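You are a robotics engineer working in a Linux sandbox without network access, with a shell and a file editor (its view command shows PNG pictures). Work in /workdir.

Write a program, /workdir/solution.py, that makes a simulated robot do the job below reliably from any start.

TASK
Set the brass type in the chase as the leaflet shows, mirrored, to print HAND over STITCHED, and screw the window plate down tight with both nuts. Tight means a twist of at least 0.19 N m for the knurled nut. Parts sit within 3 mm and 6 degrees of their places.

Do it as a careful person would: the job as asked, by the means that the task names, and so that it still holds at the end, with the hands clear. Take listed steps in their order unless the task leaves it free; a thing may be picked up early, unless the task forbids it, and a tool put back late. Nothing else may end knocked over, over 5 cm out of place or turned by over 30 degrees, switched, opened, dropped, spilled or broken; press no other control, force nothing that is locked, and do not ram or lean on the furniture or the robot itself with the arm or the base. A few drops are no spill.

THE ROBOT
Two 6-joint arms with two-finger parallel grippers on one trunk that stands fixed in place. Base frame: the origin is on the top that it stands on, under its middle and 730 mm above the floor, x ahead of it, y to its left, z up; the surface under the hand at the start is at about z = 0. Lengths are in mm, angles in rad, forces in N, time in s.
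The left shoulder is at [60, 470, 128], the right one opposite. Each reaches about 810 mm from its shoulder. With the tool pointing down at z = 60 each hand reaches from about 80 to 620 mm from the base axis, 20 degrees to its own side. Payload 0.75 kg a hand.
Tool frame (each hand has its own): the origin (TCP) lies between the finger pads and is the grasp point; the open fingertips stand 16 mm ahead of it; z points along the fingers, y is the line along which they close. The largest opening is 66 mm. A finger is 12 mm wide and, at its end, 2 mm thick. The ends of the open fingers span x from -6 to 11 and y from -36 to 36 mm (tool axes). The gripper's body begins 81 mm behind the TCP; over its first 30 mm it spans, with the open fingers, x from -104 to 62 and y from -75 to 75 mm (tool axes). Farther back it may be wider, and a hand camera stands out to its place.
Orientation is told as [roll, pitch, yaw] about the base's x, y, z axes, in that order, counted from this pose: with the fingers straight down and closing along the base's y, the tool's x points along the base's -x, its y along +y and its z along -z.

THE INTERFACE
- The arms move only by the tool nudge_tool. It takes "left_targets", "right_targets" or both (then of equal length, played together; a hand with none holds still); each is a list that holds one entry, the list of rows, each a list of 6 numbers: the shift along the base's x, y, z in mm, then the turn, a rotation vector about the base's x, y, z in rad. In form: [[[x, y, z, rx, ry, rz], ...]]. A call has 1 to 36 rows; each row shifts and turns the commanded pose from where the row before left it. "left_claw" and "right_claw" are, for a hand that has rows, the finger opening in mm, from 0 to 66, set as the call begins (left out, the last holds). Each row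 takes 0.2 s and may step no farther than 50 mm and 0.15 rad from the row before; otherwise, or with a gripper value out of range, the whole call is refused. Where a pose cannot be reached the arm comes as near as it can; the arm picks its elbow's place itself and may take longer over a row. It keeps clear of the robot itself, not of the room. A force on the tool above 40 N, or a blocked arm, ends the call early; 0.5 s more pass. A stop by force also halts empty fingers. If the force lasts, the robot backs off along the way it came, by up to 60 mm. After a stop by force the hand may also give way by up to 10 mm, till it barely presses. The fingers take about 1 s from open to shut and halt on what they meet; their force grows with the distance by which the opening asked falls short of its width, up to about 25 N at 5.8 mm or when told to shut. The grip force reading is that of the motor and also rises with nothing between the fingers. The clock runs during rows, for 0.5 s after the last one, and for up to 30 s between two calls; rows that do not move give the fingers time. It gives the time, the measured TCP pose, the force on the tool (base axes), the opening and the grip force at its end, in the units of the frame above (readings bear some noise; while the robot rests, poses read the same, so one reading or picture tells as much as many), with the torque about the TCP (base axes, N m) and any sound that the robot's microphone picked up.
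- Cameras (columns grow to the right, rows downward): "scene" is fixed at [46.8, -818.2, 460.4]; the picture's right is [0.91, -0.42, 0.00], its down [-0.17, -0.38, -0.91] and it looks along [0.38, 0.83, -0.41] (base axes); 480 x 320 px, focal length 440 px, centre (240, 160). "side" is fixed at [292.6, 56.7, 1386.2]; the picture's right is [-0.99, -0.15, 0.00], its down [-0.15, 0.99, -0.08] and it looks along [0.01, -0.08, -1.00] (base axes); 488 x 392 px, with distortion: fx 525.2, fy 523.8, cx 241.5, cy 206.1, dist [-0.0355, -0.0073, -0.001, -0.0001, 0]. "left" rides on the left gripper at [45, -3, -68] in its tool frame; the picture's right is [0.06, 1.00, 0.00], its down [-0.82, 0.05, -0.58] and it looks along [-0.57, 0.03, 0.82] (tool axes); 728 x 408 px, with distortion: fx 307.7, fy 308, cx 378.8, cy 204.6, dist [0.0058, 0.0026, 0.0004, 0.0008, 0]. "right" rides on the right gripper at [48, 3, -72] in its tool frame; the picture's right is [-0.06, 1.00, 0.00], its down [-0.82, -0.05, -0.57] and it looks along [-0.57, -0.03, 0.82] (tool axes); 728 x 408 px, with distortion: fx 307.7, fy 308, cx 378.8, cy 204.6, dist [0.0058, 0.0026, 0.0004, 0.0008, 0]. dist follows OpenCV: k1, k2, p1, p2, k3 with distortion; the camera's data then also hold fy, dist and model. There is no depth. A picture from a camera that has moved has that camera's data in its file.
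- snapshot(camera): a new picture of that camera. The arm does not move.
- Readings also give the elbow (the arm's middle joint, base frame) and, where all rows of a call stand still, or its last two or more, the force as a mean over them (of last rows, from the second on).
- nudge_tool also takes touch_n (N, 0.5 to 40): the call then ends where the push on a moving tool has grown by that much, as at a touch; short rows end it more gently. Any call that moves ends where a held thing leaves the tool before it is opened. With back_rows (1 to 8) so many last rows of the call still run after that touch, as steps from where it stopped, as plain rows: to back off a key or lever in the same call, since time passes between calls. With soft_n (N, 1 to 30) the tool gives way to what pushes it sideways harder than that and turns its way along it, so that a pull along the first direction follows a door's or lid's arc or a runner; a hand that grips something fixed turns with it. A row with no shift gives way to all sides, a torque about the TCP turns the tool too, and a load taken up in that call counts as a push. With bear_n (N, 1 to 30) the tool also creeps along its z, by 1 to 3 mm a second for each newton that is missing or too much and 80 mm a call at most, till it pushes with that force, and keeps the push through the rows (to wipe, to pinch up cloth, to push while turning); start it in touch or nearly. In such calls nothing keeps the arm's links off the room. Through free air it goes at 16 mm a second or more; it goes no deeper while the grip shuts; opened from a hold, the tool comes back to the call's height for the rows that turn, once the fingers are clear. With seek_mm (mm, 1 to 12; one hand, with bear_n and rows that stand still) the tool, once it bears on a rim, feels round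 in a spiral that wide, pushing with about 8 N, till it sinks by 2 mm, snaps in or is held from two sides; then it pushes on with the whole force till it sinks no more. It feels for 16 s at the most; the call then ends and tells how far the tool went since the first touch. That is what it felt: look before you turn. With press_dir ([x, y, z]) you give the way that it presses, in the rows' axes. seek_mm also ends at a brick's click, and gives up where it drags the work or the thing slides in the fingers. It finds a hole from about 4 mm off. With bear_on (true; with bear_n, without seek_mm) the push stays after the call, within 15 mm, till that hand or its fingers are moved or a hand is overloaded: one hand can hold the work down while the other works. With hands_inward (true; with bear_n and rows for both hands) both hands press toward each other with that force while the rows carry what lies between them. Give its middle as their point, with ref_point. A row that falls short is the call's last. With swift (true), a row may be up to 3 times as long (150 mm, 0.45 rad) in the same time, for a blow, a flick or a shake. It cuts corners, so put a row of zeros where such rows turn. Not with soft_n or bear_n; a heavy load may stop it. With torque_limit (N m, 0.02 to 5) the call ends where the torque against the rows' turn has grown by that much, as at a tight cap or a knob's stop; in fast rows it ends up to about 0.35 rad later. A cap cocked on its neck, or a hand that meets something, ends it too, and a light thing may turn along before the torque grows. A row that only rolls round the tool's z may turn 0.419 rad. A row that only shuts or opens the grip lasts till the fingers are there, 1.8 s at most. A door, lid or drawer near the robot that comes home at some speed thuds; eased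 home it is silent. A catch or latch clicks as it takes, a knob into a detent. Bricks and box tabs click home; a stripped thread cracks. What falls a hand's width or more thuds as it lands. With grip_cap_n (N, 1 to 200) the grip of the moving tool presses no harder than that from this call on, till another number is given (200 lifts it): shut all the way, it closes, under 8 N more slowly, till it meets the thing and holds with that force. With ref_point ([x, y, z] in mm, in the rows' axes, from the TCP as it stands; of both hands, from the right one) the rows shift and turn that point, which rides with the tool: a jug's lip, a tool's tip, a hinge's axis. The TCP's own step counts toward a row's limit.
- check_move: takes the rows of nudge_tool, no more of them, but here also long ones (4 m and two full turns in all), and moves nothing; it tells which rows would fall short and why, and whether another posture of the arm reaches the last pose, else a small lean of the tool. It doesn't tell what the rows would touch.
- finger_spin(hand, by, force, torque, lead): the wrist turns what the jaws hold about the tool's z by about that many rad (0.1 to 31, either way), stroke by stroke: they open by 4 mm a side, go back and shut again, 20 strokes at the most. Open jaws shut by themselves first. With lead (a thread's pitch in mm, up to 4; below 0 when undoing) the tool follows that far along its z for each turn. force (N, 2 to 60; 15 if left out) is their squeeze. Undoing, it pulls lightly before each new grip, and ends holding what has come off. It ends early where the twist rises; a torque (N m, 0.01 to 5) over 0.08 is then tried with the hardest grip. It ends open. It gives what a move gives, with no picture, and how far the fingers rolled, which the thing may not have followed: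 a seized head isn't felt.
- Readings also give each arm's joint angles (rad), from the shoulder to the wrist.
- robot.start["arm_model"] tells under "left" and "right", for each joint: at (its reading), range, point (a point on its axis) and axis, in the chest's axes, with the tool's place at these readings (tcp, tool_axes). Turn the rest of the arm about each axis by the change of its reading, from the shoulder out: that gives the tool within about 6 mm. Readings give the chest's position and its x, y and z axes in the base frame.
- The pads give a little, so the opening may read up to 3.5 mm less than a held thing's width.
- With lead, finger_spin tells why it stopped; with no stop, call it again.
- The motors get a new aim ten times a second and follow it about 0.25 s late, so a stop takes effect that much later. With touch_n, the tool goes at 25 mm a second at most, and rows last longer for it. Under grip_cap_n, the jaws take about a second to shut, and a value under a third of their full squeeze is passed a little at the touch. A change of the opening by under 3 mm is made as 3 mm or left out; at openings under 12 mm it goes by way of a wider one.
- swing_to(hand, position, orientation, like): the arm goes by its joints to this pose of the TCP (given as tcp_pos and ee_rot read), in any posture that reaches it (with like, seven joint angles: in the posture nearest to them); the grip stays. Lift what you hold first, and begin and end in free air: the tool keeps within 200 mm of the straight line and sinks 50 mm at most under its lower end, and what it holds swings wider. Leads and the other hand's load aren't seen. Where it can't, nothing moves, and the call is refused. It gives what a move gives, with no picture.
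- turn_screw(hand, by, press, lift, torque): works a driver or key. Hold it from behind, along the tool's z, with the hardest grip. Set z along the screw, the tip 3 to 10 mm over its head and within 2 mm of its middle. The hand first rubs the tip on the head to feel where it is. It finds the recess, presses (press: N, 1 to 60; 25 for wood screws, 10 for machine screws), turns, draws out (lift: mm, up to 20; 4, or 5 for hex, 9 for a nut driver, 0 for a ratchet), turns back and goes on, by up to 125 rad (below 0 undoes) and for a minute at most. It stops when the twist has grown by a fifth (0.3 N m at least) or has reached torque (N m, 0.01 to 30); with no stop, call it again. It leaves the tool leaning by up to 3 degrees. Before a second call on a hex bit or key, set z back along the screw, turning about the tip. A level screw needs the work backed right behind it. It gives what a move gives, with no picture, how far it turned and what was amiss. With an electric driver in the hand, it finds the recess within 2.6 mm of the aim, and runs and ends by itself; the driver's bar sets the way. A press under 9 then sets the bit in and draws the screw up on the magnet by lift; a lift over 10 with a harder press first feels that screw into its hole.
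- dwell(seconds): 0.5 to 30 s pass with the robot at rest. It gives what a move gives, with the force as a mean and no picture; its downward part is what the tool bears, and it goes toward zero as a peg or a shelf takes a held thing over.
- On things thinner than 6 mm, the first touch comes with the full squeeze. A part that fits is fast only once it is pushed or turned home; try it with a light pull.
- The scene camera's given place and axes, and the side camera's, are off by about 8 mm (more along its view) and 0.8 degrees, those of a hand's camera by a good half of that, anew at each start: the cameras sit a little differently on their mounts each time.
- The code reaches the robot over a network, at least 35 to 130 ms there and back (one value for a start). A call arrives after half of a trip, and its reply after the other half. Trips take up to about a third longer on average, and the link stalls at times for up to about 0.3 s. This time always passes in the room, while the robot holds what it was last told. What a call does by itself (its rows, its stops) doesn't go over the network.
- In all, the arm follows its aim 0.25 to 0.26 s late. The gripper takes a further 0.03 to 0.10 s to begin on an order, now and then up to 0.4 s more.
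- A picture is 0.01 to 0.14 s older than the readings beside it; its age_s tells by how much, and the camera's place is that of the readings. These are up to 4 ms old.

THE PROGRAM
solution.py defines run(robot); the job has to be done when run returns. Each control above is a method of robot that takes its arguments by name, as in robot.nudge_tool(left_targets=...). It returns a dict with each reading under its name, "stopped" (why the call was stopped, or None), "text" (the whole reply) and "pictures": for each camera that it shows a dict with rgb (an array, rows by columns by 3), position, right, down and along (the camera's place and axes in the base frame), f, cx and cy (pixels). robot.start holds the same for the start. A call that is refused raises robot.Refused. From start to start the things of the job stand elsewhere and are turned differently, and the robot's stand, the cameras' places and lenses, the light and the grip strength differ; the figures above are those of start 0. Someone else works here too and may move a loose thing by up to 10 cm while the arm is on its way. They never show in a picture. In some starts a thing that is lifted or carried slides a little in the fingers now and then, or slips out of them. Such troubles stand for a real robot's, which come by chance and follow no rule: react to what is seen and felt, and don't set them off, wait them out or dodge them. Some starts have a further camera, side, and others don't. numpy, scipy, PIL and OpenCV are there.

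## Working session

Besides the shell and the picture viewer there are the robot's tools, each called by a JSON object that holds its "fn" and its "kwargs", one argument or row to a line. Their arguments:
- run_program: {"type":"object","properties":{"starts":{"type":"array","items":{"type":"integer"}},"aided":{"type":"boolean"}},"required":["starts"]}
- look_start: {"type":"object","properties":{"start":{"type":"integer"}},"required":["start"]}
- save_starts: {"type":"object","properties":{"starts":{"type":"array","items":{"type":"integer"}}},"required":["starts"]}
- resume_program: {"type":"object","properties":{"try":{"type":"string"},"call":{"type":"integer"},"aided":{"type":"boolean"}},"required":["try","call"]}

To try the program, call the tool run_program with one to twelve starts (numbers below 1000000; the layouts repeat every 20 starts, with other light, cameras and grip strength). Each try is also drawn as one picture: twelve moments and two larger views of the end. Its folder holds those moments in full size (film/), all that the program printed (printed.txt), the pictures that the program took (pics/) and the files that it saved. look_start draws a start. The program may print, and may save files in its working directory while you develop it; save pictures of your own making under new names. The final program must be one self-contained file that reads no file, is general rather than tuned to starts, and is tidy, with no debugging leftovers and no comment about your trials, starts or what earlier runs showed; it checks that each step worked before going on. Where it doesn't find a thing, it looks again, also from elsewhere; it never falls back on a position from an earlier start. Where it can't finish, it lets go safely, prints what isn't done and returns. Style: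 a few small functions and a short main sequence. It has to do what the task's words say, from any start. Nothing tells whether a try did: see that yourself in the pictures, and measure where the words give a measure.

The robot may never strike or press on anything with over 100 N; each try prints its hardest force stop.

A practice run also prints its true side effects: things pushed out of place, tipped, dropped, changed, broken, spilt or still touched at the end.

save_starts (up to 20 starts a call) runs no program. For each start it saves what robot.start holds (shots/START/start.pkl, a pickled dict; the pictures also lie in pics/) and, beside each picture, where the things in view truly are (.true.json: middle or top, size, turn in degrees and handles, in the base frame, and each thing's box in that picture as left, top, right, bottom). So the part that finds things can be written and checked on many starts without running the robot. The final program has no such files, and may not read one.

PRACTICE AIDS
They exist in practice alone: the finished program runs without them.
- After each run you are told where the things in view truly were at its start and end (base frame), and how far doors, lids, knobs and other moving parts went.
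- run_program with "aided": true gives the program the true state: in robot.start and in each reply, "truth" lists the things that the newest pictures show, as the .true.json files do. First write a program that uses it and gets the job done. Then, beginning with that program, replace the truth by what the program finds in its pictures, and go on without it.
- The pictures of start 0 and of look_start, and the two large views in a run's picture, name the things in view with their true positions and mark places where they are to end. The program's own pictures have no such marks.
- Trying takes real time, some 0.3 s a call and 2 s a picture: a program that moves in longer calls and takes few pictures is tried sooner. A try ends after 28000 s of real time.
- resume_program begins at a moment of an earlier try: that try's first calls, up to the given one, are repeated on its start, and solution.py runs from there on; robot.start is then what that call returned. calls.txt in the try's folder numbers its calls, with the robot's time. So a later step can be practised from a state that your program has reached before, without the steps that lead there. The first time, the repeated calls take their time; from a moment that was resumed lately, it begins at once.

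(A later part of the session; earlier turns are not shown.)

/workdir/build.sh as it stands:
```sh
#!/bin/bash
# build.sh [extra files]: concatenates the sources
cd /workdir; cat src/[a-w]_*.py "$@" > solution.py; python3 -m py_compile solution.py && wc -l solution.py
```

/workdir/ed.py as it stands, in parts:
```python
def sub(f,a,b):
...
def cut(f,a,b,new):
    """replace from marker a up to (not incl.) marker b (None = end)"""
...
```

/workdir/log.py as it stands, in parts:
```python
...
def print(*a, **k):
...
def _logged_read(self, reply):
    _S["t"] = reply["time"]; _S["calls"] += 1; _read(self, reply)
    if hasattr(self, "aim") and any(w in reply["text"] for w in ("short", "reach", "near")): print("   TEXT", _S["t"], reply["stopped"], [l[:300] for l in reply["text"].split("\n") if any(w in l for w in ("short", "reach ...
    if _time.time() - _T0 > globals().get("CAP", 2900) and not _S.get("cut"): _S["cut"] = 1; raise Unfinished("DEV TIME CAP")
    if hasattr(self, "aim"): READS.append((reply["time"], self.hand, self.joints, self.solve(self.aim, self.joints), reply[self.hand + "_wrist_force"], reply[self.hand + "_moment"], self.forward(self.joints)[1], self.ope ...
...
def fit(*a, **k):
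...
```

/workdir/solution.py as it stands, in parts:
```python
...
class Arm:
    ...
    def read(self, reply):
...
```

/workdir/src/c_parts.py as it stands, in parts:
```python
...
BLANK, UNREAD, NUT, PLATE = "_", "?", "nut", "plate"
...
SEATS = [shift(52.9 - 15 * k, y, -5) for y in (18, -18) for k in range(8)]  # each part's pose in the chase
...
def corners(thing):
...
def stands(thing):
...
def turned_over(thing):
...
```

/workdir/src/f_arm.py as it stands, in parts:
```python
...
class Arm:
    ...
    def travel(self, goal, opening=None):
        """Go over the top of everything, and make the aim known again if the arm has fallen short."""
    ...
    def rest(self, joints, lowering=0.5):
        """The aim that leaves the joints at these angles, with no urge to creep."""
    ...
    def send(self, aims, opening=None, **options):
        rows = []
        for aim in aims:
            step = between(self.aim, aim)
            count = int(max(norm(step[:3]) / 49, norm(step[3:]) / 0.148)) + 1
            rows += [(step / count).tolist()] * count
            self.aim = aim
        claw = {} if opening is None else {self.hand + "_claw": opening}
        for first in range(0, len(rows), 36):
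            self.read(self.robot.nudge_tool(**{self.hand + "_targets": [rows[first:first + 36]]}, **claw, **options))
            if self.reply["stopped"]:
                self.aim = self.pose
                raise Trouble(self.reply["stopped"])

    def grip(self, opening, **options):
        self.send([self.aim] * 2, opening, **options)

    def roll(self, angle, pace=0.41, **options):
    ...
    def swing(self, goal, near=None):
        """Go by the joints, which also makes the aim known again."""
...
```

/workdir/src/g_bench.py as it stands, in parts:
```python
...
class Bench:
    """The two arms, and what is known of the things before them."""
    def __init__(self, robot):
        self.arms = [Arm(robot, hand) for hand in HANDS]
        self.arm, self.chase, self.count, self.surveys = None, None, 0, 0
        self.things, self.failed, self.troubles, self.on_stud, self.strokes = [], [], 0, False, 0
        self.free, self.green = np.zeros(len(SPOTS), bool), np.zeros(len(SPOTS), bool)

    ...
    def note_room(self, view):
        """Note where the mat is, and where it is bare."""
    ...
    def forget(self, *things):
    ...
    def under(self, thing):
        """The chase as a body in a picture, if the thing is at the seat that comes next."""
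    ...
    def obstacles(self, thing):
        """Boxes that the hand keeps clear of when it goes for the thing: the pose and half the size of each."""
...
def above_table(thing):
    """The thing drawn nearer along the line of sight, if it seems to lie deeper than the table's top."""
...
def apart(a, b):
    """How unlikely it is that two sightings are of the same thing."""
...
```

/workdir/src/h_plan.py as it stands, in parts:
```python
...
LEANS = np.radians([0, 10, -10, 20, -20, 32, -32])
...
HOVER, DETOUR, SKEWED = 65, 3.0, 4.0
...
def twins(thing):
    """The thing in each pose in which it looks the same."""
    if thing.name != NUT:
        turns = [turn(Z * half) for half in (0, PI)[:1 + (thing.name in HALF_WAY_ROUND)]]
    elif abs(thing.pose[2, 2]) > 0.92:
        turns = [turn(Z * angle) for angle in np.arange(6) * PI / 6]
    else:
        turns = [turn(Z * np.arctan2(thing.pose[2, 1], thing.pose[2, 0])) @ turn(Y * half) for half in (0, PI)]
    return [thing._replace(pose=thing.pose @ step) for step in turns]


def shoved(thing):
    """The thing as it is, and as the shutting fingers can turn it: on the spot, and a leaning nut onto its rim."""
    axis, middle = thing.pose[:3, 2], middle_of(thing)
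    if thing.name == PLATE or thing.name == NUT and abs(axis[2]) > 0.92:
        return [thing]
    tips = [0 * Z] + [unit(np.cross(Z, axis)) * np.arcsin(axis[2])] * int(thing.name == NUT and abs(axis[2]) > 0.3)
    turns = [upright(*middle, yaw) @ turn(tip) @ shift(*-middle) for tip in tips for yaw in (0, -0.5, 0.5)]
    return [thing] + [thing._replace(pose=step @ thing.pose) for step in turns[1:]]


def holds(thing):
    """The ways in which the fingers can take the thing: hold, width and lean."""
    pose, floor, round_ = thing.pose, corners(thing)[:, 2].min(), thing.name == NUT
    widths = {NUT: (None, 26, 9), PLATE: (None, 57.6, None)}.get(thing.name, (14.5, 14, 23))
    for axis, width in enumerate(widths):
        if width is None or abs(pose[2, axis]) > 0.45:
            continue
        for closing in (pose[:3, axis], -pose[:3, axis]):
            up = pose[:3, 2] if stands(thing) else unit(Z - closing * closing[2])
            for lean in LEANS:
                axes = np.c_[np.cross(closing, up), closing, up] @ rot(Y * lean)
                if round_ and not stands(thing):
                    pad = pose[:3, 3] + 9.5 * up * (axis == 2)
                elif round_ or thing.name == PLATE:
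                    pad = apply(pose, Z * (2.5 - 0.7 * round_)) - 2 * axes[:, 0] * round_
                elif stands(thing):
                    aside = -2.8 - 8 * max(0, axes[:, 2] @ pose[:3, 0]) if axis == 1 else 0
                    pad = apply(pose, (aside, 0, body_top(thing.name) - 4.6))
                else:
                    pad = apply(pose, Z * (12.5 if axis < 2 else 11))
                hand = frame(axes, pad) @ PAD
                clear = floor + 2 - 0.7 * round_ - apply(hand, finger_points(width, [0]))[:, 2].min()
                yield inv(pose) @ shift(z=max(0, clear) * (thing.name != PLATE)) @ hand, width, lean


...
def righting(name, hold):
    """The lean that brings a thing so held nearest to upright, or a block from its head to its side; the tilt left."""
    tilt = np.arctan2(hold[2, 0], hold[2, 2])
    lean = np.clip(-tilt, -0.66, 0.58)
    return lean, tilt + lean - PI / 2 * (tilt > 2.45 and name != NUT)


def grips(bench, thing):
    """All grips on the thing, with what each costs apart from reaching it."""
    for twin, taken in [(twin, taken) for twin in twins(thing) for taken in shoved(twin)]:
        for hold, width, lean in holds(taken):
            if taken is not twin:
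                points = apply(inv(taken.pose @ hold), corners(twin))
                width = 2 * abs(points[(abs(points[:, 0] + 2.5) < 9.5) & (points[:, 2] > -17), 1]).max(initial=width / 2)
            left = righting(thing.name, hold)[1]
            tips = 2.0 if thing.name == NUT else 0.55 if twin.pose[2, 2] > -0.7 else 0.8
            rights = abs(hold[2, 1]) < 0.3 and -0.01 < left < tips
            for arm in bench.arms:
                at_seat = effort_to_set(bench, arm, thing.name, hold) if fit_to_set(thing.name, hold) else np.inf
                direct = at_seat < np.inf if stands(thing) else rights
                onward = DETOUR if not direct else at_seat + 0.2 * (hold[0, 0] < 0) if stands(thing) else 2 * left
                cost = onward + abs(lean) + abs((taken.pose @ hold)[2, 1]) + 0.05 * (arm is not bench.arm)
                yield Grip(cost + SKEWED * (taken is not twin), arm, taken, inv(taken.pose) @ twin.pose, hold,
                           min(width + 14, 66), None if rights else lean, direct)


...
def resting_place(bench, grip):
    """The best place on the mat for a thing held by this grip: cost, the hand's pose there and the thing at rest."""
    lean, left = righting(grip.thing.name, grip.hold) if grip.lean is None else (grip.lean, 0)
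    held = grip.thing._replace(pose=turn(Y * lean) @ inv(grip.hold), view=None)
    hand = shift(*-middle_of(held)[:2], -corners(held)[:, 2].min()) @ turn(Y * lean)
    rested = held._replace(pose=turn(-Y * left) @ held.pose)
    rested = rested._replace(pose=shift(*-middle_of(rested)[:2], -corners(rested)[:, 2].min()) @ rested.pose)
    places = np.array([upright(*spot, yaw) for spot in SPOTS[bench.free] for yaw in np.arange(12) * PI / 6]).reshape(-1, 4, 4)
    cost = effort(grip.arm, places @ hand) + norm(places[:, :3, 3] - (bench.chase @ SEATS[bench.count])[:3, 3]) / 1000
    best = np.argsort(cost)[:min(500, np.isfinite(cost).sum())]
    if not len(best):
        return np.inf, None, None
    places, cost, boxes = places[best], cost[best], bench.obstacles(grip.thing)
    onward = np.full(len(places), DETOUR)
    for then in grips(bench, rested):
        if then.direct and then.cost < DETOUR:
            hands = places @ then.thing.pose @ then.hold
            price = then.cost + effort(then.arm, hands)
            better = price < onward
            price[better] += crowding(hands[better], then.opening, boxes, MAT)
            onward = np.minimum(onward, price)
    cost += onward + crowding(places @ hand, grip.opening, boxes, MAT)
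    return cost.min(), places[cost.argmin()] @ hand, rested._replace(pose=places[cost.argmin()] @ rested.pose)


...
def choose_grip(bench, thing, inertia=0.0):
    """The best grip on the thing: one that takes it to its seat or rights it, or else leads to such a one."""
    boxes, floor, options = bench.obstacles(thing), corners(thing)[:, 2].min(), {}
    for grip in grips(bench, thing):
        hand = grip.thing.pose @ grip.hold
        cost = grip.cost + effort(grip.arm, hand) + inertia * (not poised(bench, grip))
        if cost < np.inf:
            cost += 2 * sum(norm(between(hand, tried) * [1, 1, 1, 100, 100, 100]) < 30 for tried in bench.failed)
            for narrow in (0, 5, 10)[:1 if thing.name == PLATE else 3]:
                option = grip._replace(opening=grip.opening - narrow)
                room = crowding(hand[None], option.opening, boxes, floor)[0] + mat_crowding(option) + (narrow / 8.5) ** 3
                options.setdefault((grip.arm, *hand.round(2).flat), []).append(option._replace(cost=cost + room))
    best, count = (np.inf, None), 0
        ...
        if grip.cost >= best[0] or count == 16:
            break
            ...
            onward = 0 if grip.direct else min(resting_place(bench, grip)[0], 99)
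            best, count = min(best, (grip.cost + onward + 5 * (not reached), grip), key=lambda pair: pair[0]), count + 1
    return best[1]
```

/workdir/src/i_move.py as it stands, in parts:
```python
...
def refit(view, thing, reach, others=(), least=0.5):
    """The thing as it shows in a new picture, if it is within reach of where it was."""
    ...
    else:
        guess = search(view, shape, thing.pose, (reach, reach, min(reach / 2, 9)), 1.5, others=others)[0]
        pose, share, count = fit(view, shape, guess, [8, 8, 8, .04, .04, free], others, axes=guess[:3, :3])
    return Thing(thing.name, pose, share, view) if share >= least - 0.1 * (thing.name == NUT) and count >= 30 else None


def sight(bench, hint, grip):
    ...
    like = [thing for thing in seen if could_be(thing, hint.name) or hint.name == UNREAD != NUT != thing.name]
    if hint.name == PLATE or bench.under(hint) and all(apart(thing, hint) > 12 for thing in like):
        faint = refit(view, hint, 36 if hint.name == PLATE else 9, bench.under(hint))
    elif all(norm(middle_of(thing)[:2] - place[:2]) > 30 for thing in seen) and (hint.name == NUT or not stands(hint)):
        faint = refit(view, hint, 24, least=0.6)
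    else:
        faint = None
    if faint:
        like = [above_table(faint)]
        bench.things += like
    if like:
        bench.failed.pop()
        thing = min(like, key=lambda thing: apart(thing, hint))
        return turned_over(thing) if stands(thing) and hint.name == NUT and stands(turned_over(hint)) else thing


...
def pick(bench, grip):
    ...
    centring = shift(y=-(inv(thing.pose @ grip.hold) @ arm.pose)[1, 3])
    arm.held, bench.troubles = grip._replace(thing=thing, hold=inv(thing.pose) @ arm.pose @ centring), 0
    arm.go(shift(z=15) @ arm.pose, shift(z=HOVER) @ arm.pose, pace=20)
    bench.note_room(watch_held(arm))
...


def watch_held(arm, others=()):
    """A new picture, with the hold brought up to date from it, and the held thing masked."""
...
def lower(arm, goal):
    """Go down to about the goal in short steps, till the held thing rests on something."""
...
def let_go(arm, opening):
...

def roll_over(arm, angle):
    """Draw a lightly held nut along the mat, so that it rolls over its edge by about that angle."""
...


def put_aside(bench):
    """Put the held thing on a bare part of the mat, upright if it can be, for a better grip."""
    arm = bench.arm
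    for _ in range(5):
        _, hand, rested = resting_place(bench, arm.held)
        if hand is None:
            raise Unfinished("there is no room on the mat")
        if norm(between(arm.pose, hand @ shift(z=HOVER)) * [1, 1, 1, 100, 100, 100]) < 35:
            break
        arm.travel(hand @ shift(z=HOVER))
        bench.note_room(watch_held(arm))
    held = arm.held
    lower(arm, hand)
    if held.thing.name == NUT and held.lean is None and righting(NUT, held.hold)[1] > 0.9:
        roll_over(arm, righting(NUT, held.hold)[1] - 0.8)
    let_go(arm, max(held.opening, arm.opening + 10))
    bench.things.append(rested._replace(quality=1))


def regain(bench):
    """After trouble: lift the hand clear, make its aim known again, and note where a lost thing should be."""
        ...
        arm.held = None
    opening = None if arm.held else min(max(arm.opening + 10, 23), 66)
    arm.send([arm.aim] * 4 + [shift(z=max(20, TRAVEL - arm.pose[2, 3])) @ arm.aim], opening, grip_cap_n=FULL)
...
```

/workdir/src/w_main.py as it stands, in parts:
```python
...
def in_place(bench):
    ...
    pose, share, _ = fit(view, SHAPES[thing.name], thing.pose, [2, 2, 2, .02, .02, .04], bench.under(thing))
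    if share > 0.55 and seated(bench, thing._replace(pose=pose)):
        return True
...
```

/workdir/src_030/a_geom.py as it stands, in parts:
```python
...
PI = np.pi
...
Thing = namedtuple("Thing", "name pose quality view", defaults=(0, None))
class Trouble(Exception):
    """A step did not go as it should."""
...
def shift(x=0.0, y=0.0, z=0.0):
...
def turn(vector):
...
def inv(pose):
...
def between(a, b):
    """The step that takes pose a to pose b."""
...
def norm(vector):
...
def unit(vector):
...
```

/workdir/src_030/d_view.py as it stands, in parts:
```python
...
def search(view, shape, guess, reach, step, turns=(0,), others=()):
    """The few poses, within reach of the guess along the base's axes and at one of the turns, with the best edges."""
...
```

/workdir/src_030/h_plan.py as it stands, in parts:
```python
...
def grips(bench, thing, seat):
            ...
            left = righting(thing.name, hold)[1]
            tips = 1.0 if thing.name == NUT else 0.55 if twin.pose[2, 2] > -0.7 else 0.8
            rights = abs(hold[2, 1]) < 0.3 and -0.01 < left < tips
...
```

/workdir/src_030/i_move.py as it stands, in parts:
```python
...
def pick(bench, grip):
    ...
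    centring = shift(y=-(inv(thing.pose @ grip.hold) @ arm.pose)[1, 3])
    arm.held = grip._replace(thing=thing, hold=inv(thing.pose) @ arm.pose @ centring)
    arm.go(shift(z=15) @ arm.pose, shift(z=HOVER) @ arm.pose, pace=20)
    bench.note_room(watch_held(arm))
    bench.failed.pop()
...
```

```bash
cd /workdir; cp -r src src_032; cat ed.py; cat > /tmp/e.py <<'EOF'
from ed import *
# planner
sub('h_plan','''        turns = [turn(Z * np.arctan2(thing.pose[2, 1], thing.pose[2, 0])) @ turn(Y * half) for half in (0, PI)]''',
 '''        turns = [turn(Z * np.arctan2(thing.pose[2, 1], thing.pose[2, 0]))]''')
sub('h_plan','''    if thing.name == PLATE or thing.name == NUT and abs(axis[2]) > 0.92:
        return [thing]
    tips = [0 * Z] + [unit(np.cross(Z, axis)) * np.arcsin(axis[2])] * int(thing.name == NUT and abs(axis[2]) > 0.3)
''','''    if thing.name == PLATE or thing.name == NUT and abs(axis[2]) > 0.92:
        return [thing]
    tips = [0 * Z, unit(np.cross(Z, axis)) * np.arcsin(axis[2])] if thing.name == NUT and abs(axis[2]) > 0.3 else [0 * Z]
''')
sub('h_plan','''            up = pose[:3, 2] if stands(thing) else unit(Z - closing * closing[2])
            for lean in LEANS:''','''            up = pose[:3, 2] * np.sign(pose[2, 2]) if abs(pose[2, 2]) > 0.92 else unit(Z - closing * closing[2])
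            for lean in [0.7] if round_ and stands(turned_over(thing)) else LEANS:''')
sub('h_plan','''    """The lean that brings a thing so held nearest to upright, or a block from its head to its side; the tilt left."""
    tilt = np.arctan2(hold[2, 0], hold[2, 2])
    lean = np.clip(-tilt, -0.66, 0.58)
    return lean, tilt + lean - PI / 2 * (tilt > 2.45 and name != NUT)''','''    """The lean that brings a thing so held nearest to upright, or from its head to its side; the tilt left."""
    tilt = np.arctan2(hold[2, 0], hold[2, 2])
    on_head = tilt > (2.2 if name == NUT else 2.45)
    lean = np.clip(-tilt, -0.8 if on_head and name == NUT else -0.66, 0.58)
    return lean, tilt + lean - PI / 2 * on_head''')
sub('h_plan','tips = 2.0 if thing.name == NUT','tips = 1.0 if thing.name == NUT')
sub('h_plan','''    if not len(best):
        return np.inf, None, None''','''    if not len(best) or grip.thing.name == PLATE:
        return np.inf, None, None''')
sub('h_plan','''    boxes, floor, options = bench.obstacles(thing), corners(thing)[:, 2].min(), {}
''','''    boxes, options = bench.obstacles(thing), {}
    floor = bench.chase[2, 3] - 15 if bench.under(thing) else corners(thing)[:, 2].min()
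''')
sub('h_plan','''            best, count = min(best, (grip.cost + onward + 5 * (not reached), grip), key=lambda pair: pair[0]), count + 1''',
'''            doubt = 5 * (reached is None and inertia > 0)
            best, count = min(best, (grip.cost + onward + doubt, grip), key=lambda pair: pair[0]), count + 1''')
# moves
sub('i_move','''    else:
        guess = search(view, shape, thing.pose, (reach, reach, min(reach / 2, 9)), 1.5, others=others)[0]
        pose, share, count = fit(view, shape, guess, [8, 8, 8, .04, .04, free], others, axes=guess[:3, :3])
    return Thing(thing.name, pose, share, view) if share >= least - 0.1 * (thing.name == NUT) and count >= 30 else None''',
'''    else:
        others = () if thing.name == NUT else others
        guess = search(view, shape, thing.pose, (reach, reach, min(reach / 2, 9)), 1.5, others=others)[0]
        pose, share, count = fit(view, shape, guess, [8, 8, 8, .04, .04, free], others, axes=guess[:3, :3])
    return Thing(thing.name, pose, share, view) if share >= least - 0.1 * (thing.name == NUT) and count >= 30 else None''')
sub('i_move','''    if hint.name == PLATE or bench.under(hint) and all(apart(thing, hint) > 12 for thing in like):
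        faint = refit(view, hint, 36 if hint.name == PLATE else 9, bench.under(hint))
''','''    if hint.name == PLATE or bench.under(hint) and (hint.name == NUT or all(apart(thing, hint) > 12 for thing in like)):
        faint = refit(view, hint, {PLATE: 36, NUT: 18}.get(hint.name, 9), bench.under(hint))
''')
sub('i_move','''    if faint:
        like = [above_table(faint)]
        bench.things += like
    if like:
        bench.failed.pop()
        thing = min(like, key=lambda thing: apart(thing, hint))
        return turned_over(thing) if stands(thing) and hint.name == NUT and stands(turned_over(hint)) else thing
''','''    thing = above_table(faint) if faint else min(like, key=lambda thing: apart(thing, hint), default=None)
    if thing:
        bench.failed.pop()
        bench.forget(*[other for other in like if apart(other, thing) < 12])
        if thing.name == NUT and abs(thing.pose[2, 2]) < 0.3 and thing.pose[:3, 2] @ hint.pose[:3, 2] < 0:
            thing = turned_over(thing)  # its faces look alike
        bench.things.append(thing)
    return thing
''')
sub('i_move','''    arm.held, bench.troubles = grip._replace(thing=thing, hold=inv(thing.pose) @ arm.pose @ centring), 0
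''','''    arm.held = grip._replace(thing=thing, hold=inv(thing.pose) @ arm.pose @ centring)
    bench.taken, bench.troubles = thing, 0
''')
cut('i_move','def roll_over(','def regain(','''def put_aside(bench):
    """Put the held thing on a bare part of the mat, upright if it can be, or else back where it was taken from."""
    arm = bench.arm
    for _ in range(5):
        _, hand, rested = resting_place(bench, arm.held)
        if hand is None:
            hand, rested = bench.taken.pose @ arm.held.hold, bench.taken
        if norm(between(arm.pose, hand @ shift(z=HOVER)) * [1, 1, 1, 100, 100, 100]) < 35:
            break
        arm.travel(hand @ shift(z=HOVER))
        bench.note_room(watch_held(arm))
    lower(arm, hand)
    let_go(arm, max(arm.held.opening, arm.opening + 10))
    bench.things.append(rested._replace(quality=1))


''')
sub('i_move','min(max(arm.opening + 10, 23), 66)','max(arm.opening + 10, 23)')
sub('g_bench','self.arm, self.chase, self.count, self.surveys = None, None, 0, 0','self.arm, self.chase, self.taken, self.count, self.surveys = None, None, None, 0, 0')
sub('f_arm','{self.hand + "_claw": opening}','{self.hand + "_claw": min(opening, 66)}')
sub('f_arm','''                raise Trouble(self.reply["stopped"])

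    def grip''','''                raise Trouble(self.reply["stopped"])
        if "out of reach" in self.reply["text"]:
            self.swing(self.rest(self.joints), self.joints)

    def grip''')
sub('w_main','if share > 0.55 and seated','if share > (0.47 if thing.name == PLATE else 0.55) and seated')
EOF
./py /tmp/e.py; sed -i '/^_wrap("roll_over"/d' log.py; sed -n '/^def sight/,/^def could_be/p' src/i_move.py; grep -n "def put_aside" -A22 src/i_move.py
```

```text
def sub(f,a,b):
    f=f if f in ('log.py',) else '/workdir/src/'+f.replace('src/',''); s=open(f).read(); assert s.count(a)==1,(f,a,s.count(a)); open(f,'w').write(s.replace(a,b))
def cut(f,a,b,new):
    """replace from marker a up to (not incl.) marker b (None = end)"""
    f=f if f in ('log.py',) else '/workdir/src/'+f.replace('src/',''); s=open(f).read(); i=s.index(a); j=len(s) if b is None else s.index(b,i+1); open(f,'w').write(s[:i]+new+s[j:])
def sight(bench, hint, grip):
    """Look at a known thing from just above; what really lies there, if anything."""
    bench.use(grip.arm)
    bench.failed.append(grip.thing.pose @ grip.hold)
    grip.arm.travel(lookout(grip), max(grip.opening, 50))
    view, place = grip.arm.look(), middle_of(hint)
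    bench.note_room(view)
    seen = [thing for thing in bench.note_things(view, place) if norm(middle_of(thing)[:2] - place[:2]) < 60]
    bench.forget(hint)
    like = [thing for thing in seen if could_be(thing, hint.name) or hint.name == UNREAD != NUT != thing.name]
    if hint.name == PLATE or bench.under(hint) and all(apart(thing, hint) > 12 for thing in like):
        faint = refit(view, hint, 36 if hint.name == PLATE else 9, bench.under(hint))
    elif all(norm(middle_of(thing)[:2] - place[:2]) > 30 for thing in seen) and (hint.name == NUT or not stands(hint)):
        faint = refit(view, hint, 24, least=0.6)
    else:
        faint = None
    if faint:
        like = [above_table(faint)]
        bench.things += like
    if like:
        bench.failed.pop()
        thing = min(like, key=lambda thing: apart(thing, hint))
        return turned_over(thing) if stands(thing) and hint.name == NUT and stands(turned_over(hint)) else thing


def could_be(thing, name):
160:def put_aside(bench):
161-    """Put the held thing on a bare part of the mat, upright if it can be, for a better grip."""
162-    arm = bench.arm
163-    for _ in range(5):
164-        _, hand, rested = resting_place(bench, arm.held)
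165-        if hand is None:
166-            raise Unfinished("there is no room on the mat")
167-        if norm(between(arm.pose, hand @ shift(z=HOVER)) * [1, 1, 1, 100, 100, 100]) < 35:
168-            break
169-        arm.travel(hand @ shift(z=HOVER))
170-        bench.note_room(watch_held(arm))
171-    held = arm.held
172-    lower(arm, hand)
173-    if held.thing.name == NUT and held.lean is None and righting(NUT, held.hold)[1] > 0.9:
174-        roll_over(arm, righting(NUT, held.hold)[1] - 0.8)
175-    let_go(arm, max(held.opening, arm.opening + 10))
176-    bench.things.append(rested._replace(quality=1))
177-
178-
179-def regain(bench):
180-    """After trouble: lift the hand clear, make its aim known again, and note where a lost thing should be."""
181-    arm = bench.arm
182-    bench.troubles += 1Traceback (most recent call last):
  File "/tmp/e.py", line 3, in <module>
    sub('h_plan','''        turns = [turn(Z * np.arctan2(thing.pose[2, 1], thing.pose[2, 0])) @ turn(Y * half) for half in (0, PI)]''',
    ~~~^^^^^^^^^^^^^^^^^^^^^^^^^^^^^^^^^^^^^^^^^^^^^^^^^^^^^^^^^^^^^^^^^^^^^^^^^^^^^^^^^^^^^^^^^^^^^^^^^^^^^^^^^^^^^^^^^^^^^^^^^^^^^^^^
     '''        turns = [turn(Z * np.arctan2(thing.pose[2, 1], thing.pose[2, 0]))]''')
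     ^^^^^^^^^^^^^^^^^^^^^^^^^^^^^^^^^^^^^^^^^^^^^^^^^^^^^^^^^^^^^^^^^^^^^^^^^^^^^^^^^
  File "/workdir/ed.py", line 2, in sub
    f=f if f in ('log.py',) else '/workdir/src/'+f.replace('src/',''); s=open(f).read(); assert s.count(a)==1,(f,a,s.count(a)); open(f,'w').write(s.replace(a,b))
                                                                         ~~~~^^^
FileNotFoundError: [Errno 2] No such file or directory: '/workdir/src/h_plan'
```

```bash
cd /workdir; sed -i "s|'/workdir/src/'+f.replace('src/','')|'/workdir/src/'+f.replace('src/','').replace('.py','')+'.py'|g" ed.py; ./py /tmp/e.py; cat > /tmp/a.py <<'EOF'
from dev import *
import types
def bench_from(run, k):
    s=int(run.split('start')[1]); st=pickle.load(open(f'shots/{s%20}/start.pkl','rb')); robot=types.SimpleNamespace(start=st,check_move=lambda **k:dict(text='every row is in reach')); b=Bench(robot)
    S=pickle.load(open(f'runs/{run}/states.pkl','rb'))[k]
    b.chase,b.count,b.free,b.green=S['chase'],S['count'],S['free'],S['green']; b.things=[Thing(*t) for t in S['things']]; b.arm=b.arms[0]; return b
if __name__=='__main__':
 for run in ['030_start%d'%k for k in (0,1,2,5,9,12,13,16,19)]:
  for count in (17,18):
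    b=bench_from(run,-1); b.count=count; b.things=[]
    t=turned_over(Thing(NUT,b.chase@SEATS[count]@shift(z=1),1)); txt=''
    for k in range(4):
        g=choose_grip(b,t); b.forget(t)
        if g is None: txt+='NOGRIP'; break
        b.arm=g.arm; txt+=' %s d%d(%.1f) z%.2f'%(g.arm.hand[0],g.direct,g.cost,t.pose[2,2])
        if g.direct and stands(t): break
        c,h,t=resting_place(b,g)
        if t is None: txt+='NOROOM'; break
        txt+=' [%.1f %s]'%(c,t.pose[:2,3].round())
        b.things.append(t)
    print(run,count,txt)
EOF
cp /tmp/a.py p3.py; ./py p3.py
```

```text
030_start0 17  r d1(0.9) z-1.00 [7.0 [ 360. -220.]] r d1(1.3) z0.00 [0.3 [ 420. -180.]] r d1(0.1) z1.00
030_start0 18  l d1(0.9) z-1.00 [7.0 [320. 120.]] l d1(1.3) z0.00 [0.1 [280. 100.]] l d1(0.0) z1.00
030_start1 17  r d1(0.9) z-1.00 [7.0 [ 340. -160.]] r d1(1.3) z0.00 [0.3 [ 380. -140.]] r d1(0.1) z1.00
030_start1 18  l d1(0.9) z-1.00 [7.2 [360. 180.]] l d1(1.3) z0.00 [0.2 [380. 100.]] l d1(0.0) z1.00
030_start2 17  l d1(0.9) z-1.00 [7.0 [ 320. -120.]] r d1(1.3) z0.00 [0.3 [340.  40.]] l d1(0.1) z1.00
030_start2 18  l d1(0.9) z-1.00 [7.0 [340. 160.]] l d1(1.3) z0.00 [0.2 [340. 180.]] l d1(0.0) z1.00
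030_start5 17  l d1(1.0) z-1.00 [7.1 [340. -40.]] r d1(1.4) z0.00 [0.3 [ 280. -120.]] r d1(0.1) z1.00
030_start5 18  l d1(0.9) z-1.00 [6.8 [240. 200.]] l d1(1.3) z0.00 [0.2 [300. 180.]] l d1(0.0) z1.00
030_start9 17  l d1(0.9) z-1.00 [7.0 [ 260. -120.]] r d1(1.4) z0.00 [0.3 [ 260. -120.]] r d1(0.1) z1.00
030_start9 18  l d1(0.9) z-1.00 [7.1 [260. 200.]] l d1(1.3) z0.00 [0.2 [340. 120.]] l d1(0.0) z1.00
030_start12 17  l d1(0.9) z-1.00 [6.9 [340. 160.]] l d1(1.3) z0.00 [0.3 [340. 160.]] l d1(0.1) z1.00
030_start12 18  r d1(0.9) z-1.00 [6.9 [ 320. -140.]] r d1(1.3) z0.00 [0.1 [ 260. -140.]] r d1(0.0) z1.00
030_start13 17  l d1(0.9) z-1.00 [6.9 [ 280. -100.]] r d1(1.3) z0.00 [0.3 [180. -40.]] l d1(0.1) z1.00
030_start13 18  l d1(0.9) z-1.00 [6.9 [320. 180.]] l d1(1.3) z0.00 [0.2 [320. 180.]] l d1(0.0) z1.00
030_start16 17  l d1(1.3) z-1.00 [6.9 [ 360. -120.]] r d1(1.3) z0.00 [0.3 [ 340. -100.]] r d1(0.2) z1.00
030_start16 18  l d1(0.9) z-1.00 [6.8 [380. 120.]] l d1(1.3) z0.00 [0.2 [460. 200.]] l d1(0.0) z1.00
030_start19 17  r d1(0.9) z-1.00 [7.0 [ 280. -160.]] r d1(1.3) z0.00 [0.3 [ 280. -160.]] r d1(0.1) z1.00
030_start19 18  l d1(0.9) z-1.00 [7.1 [320. 160.]] l d1(1.3) z0.00 [0.1 [260. 140.]] l d1(0.0) z1.00
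```

```bash
cd /workdir; sed -i 's/globals().get("CAP", 2900)/globals().get("CAP", 3700)/' log.py; ./build.sh log.py; python3 -c "import ast;ast.parse(open('solution.py').read())"
```

```text
1779 solution.py
```

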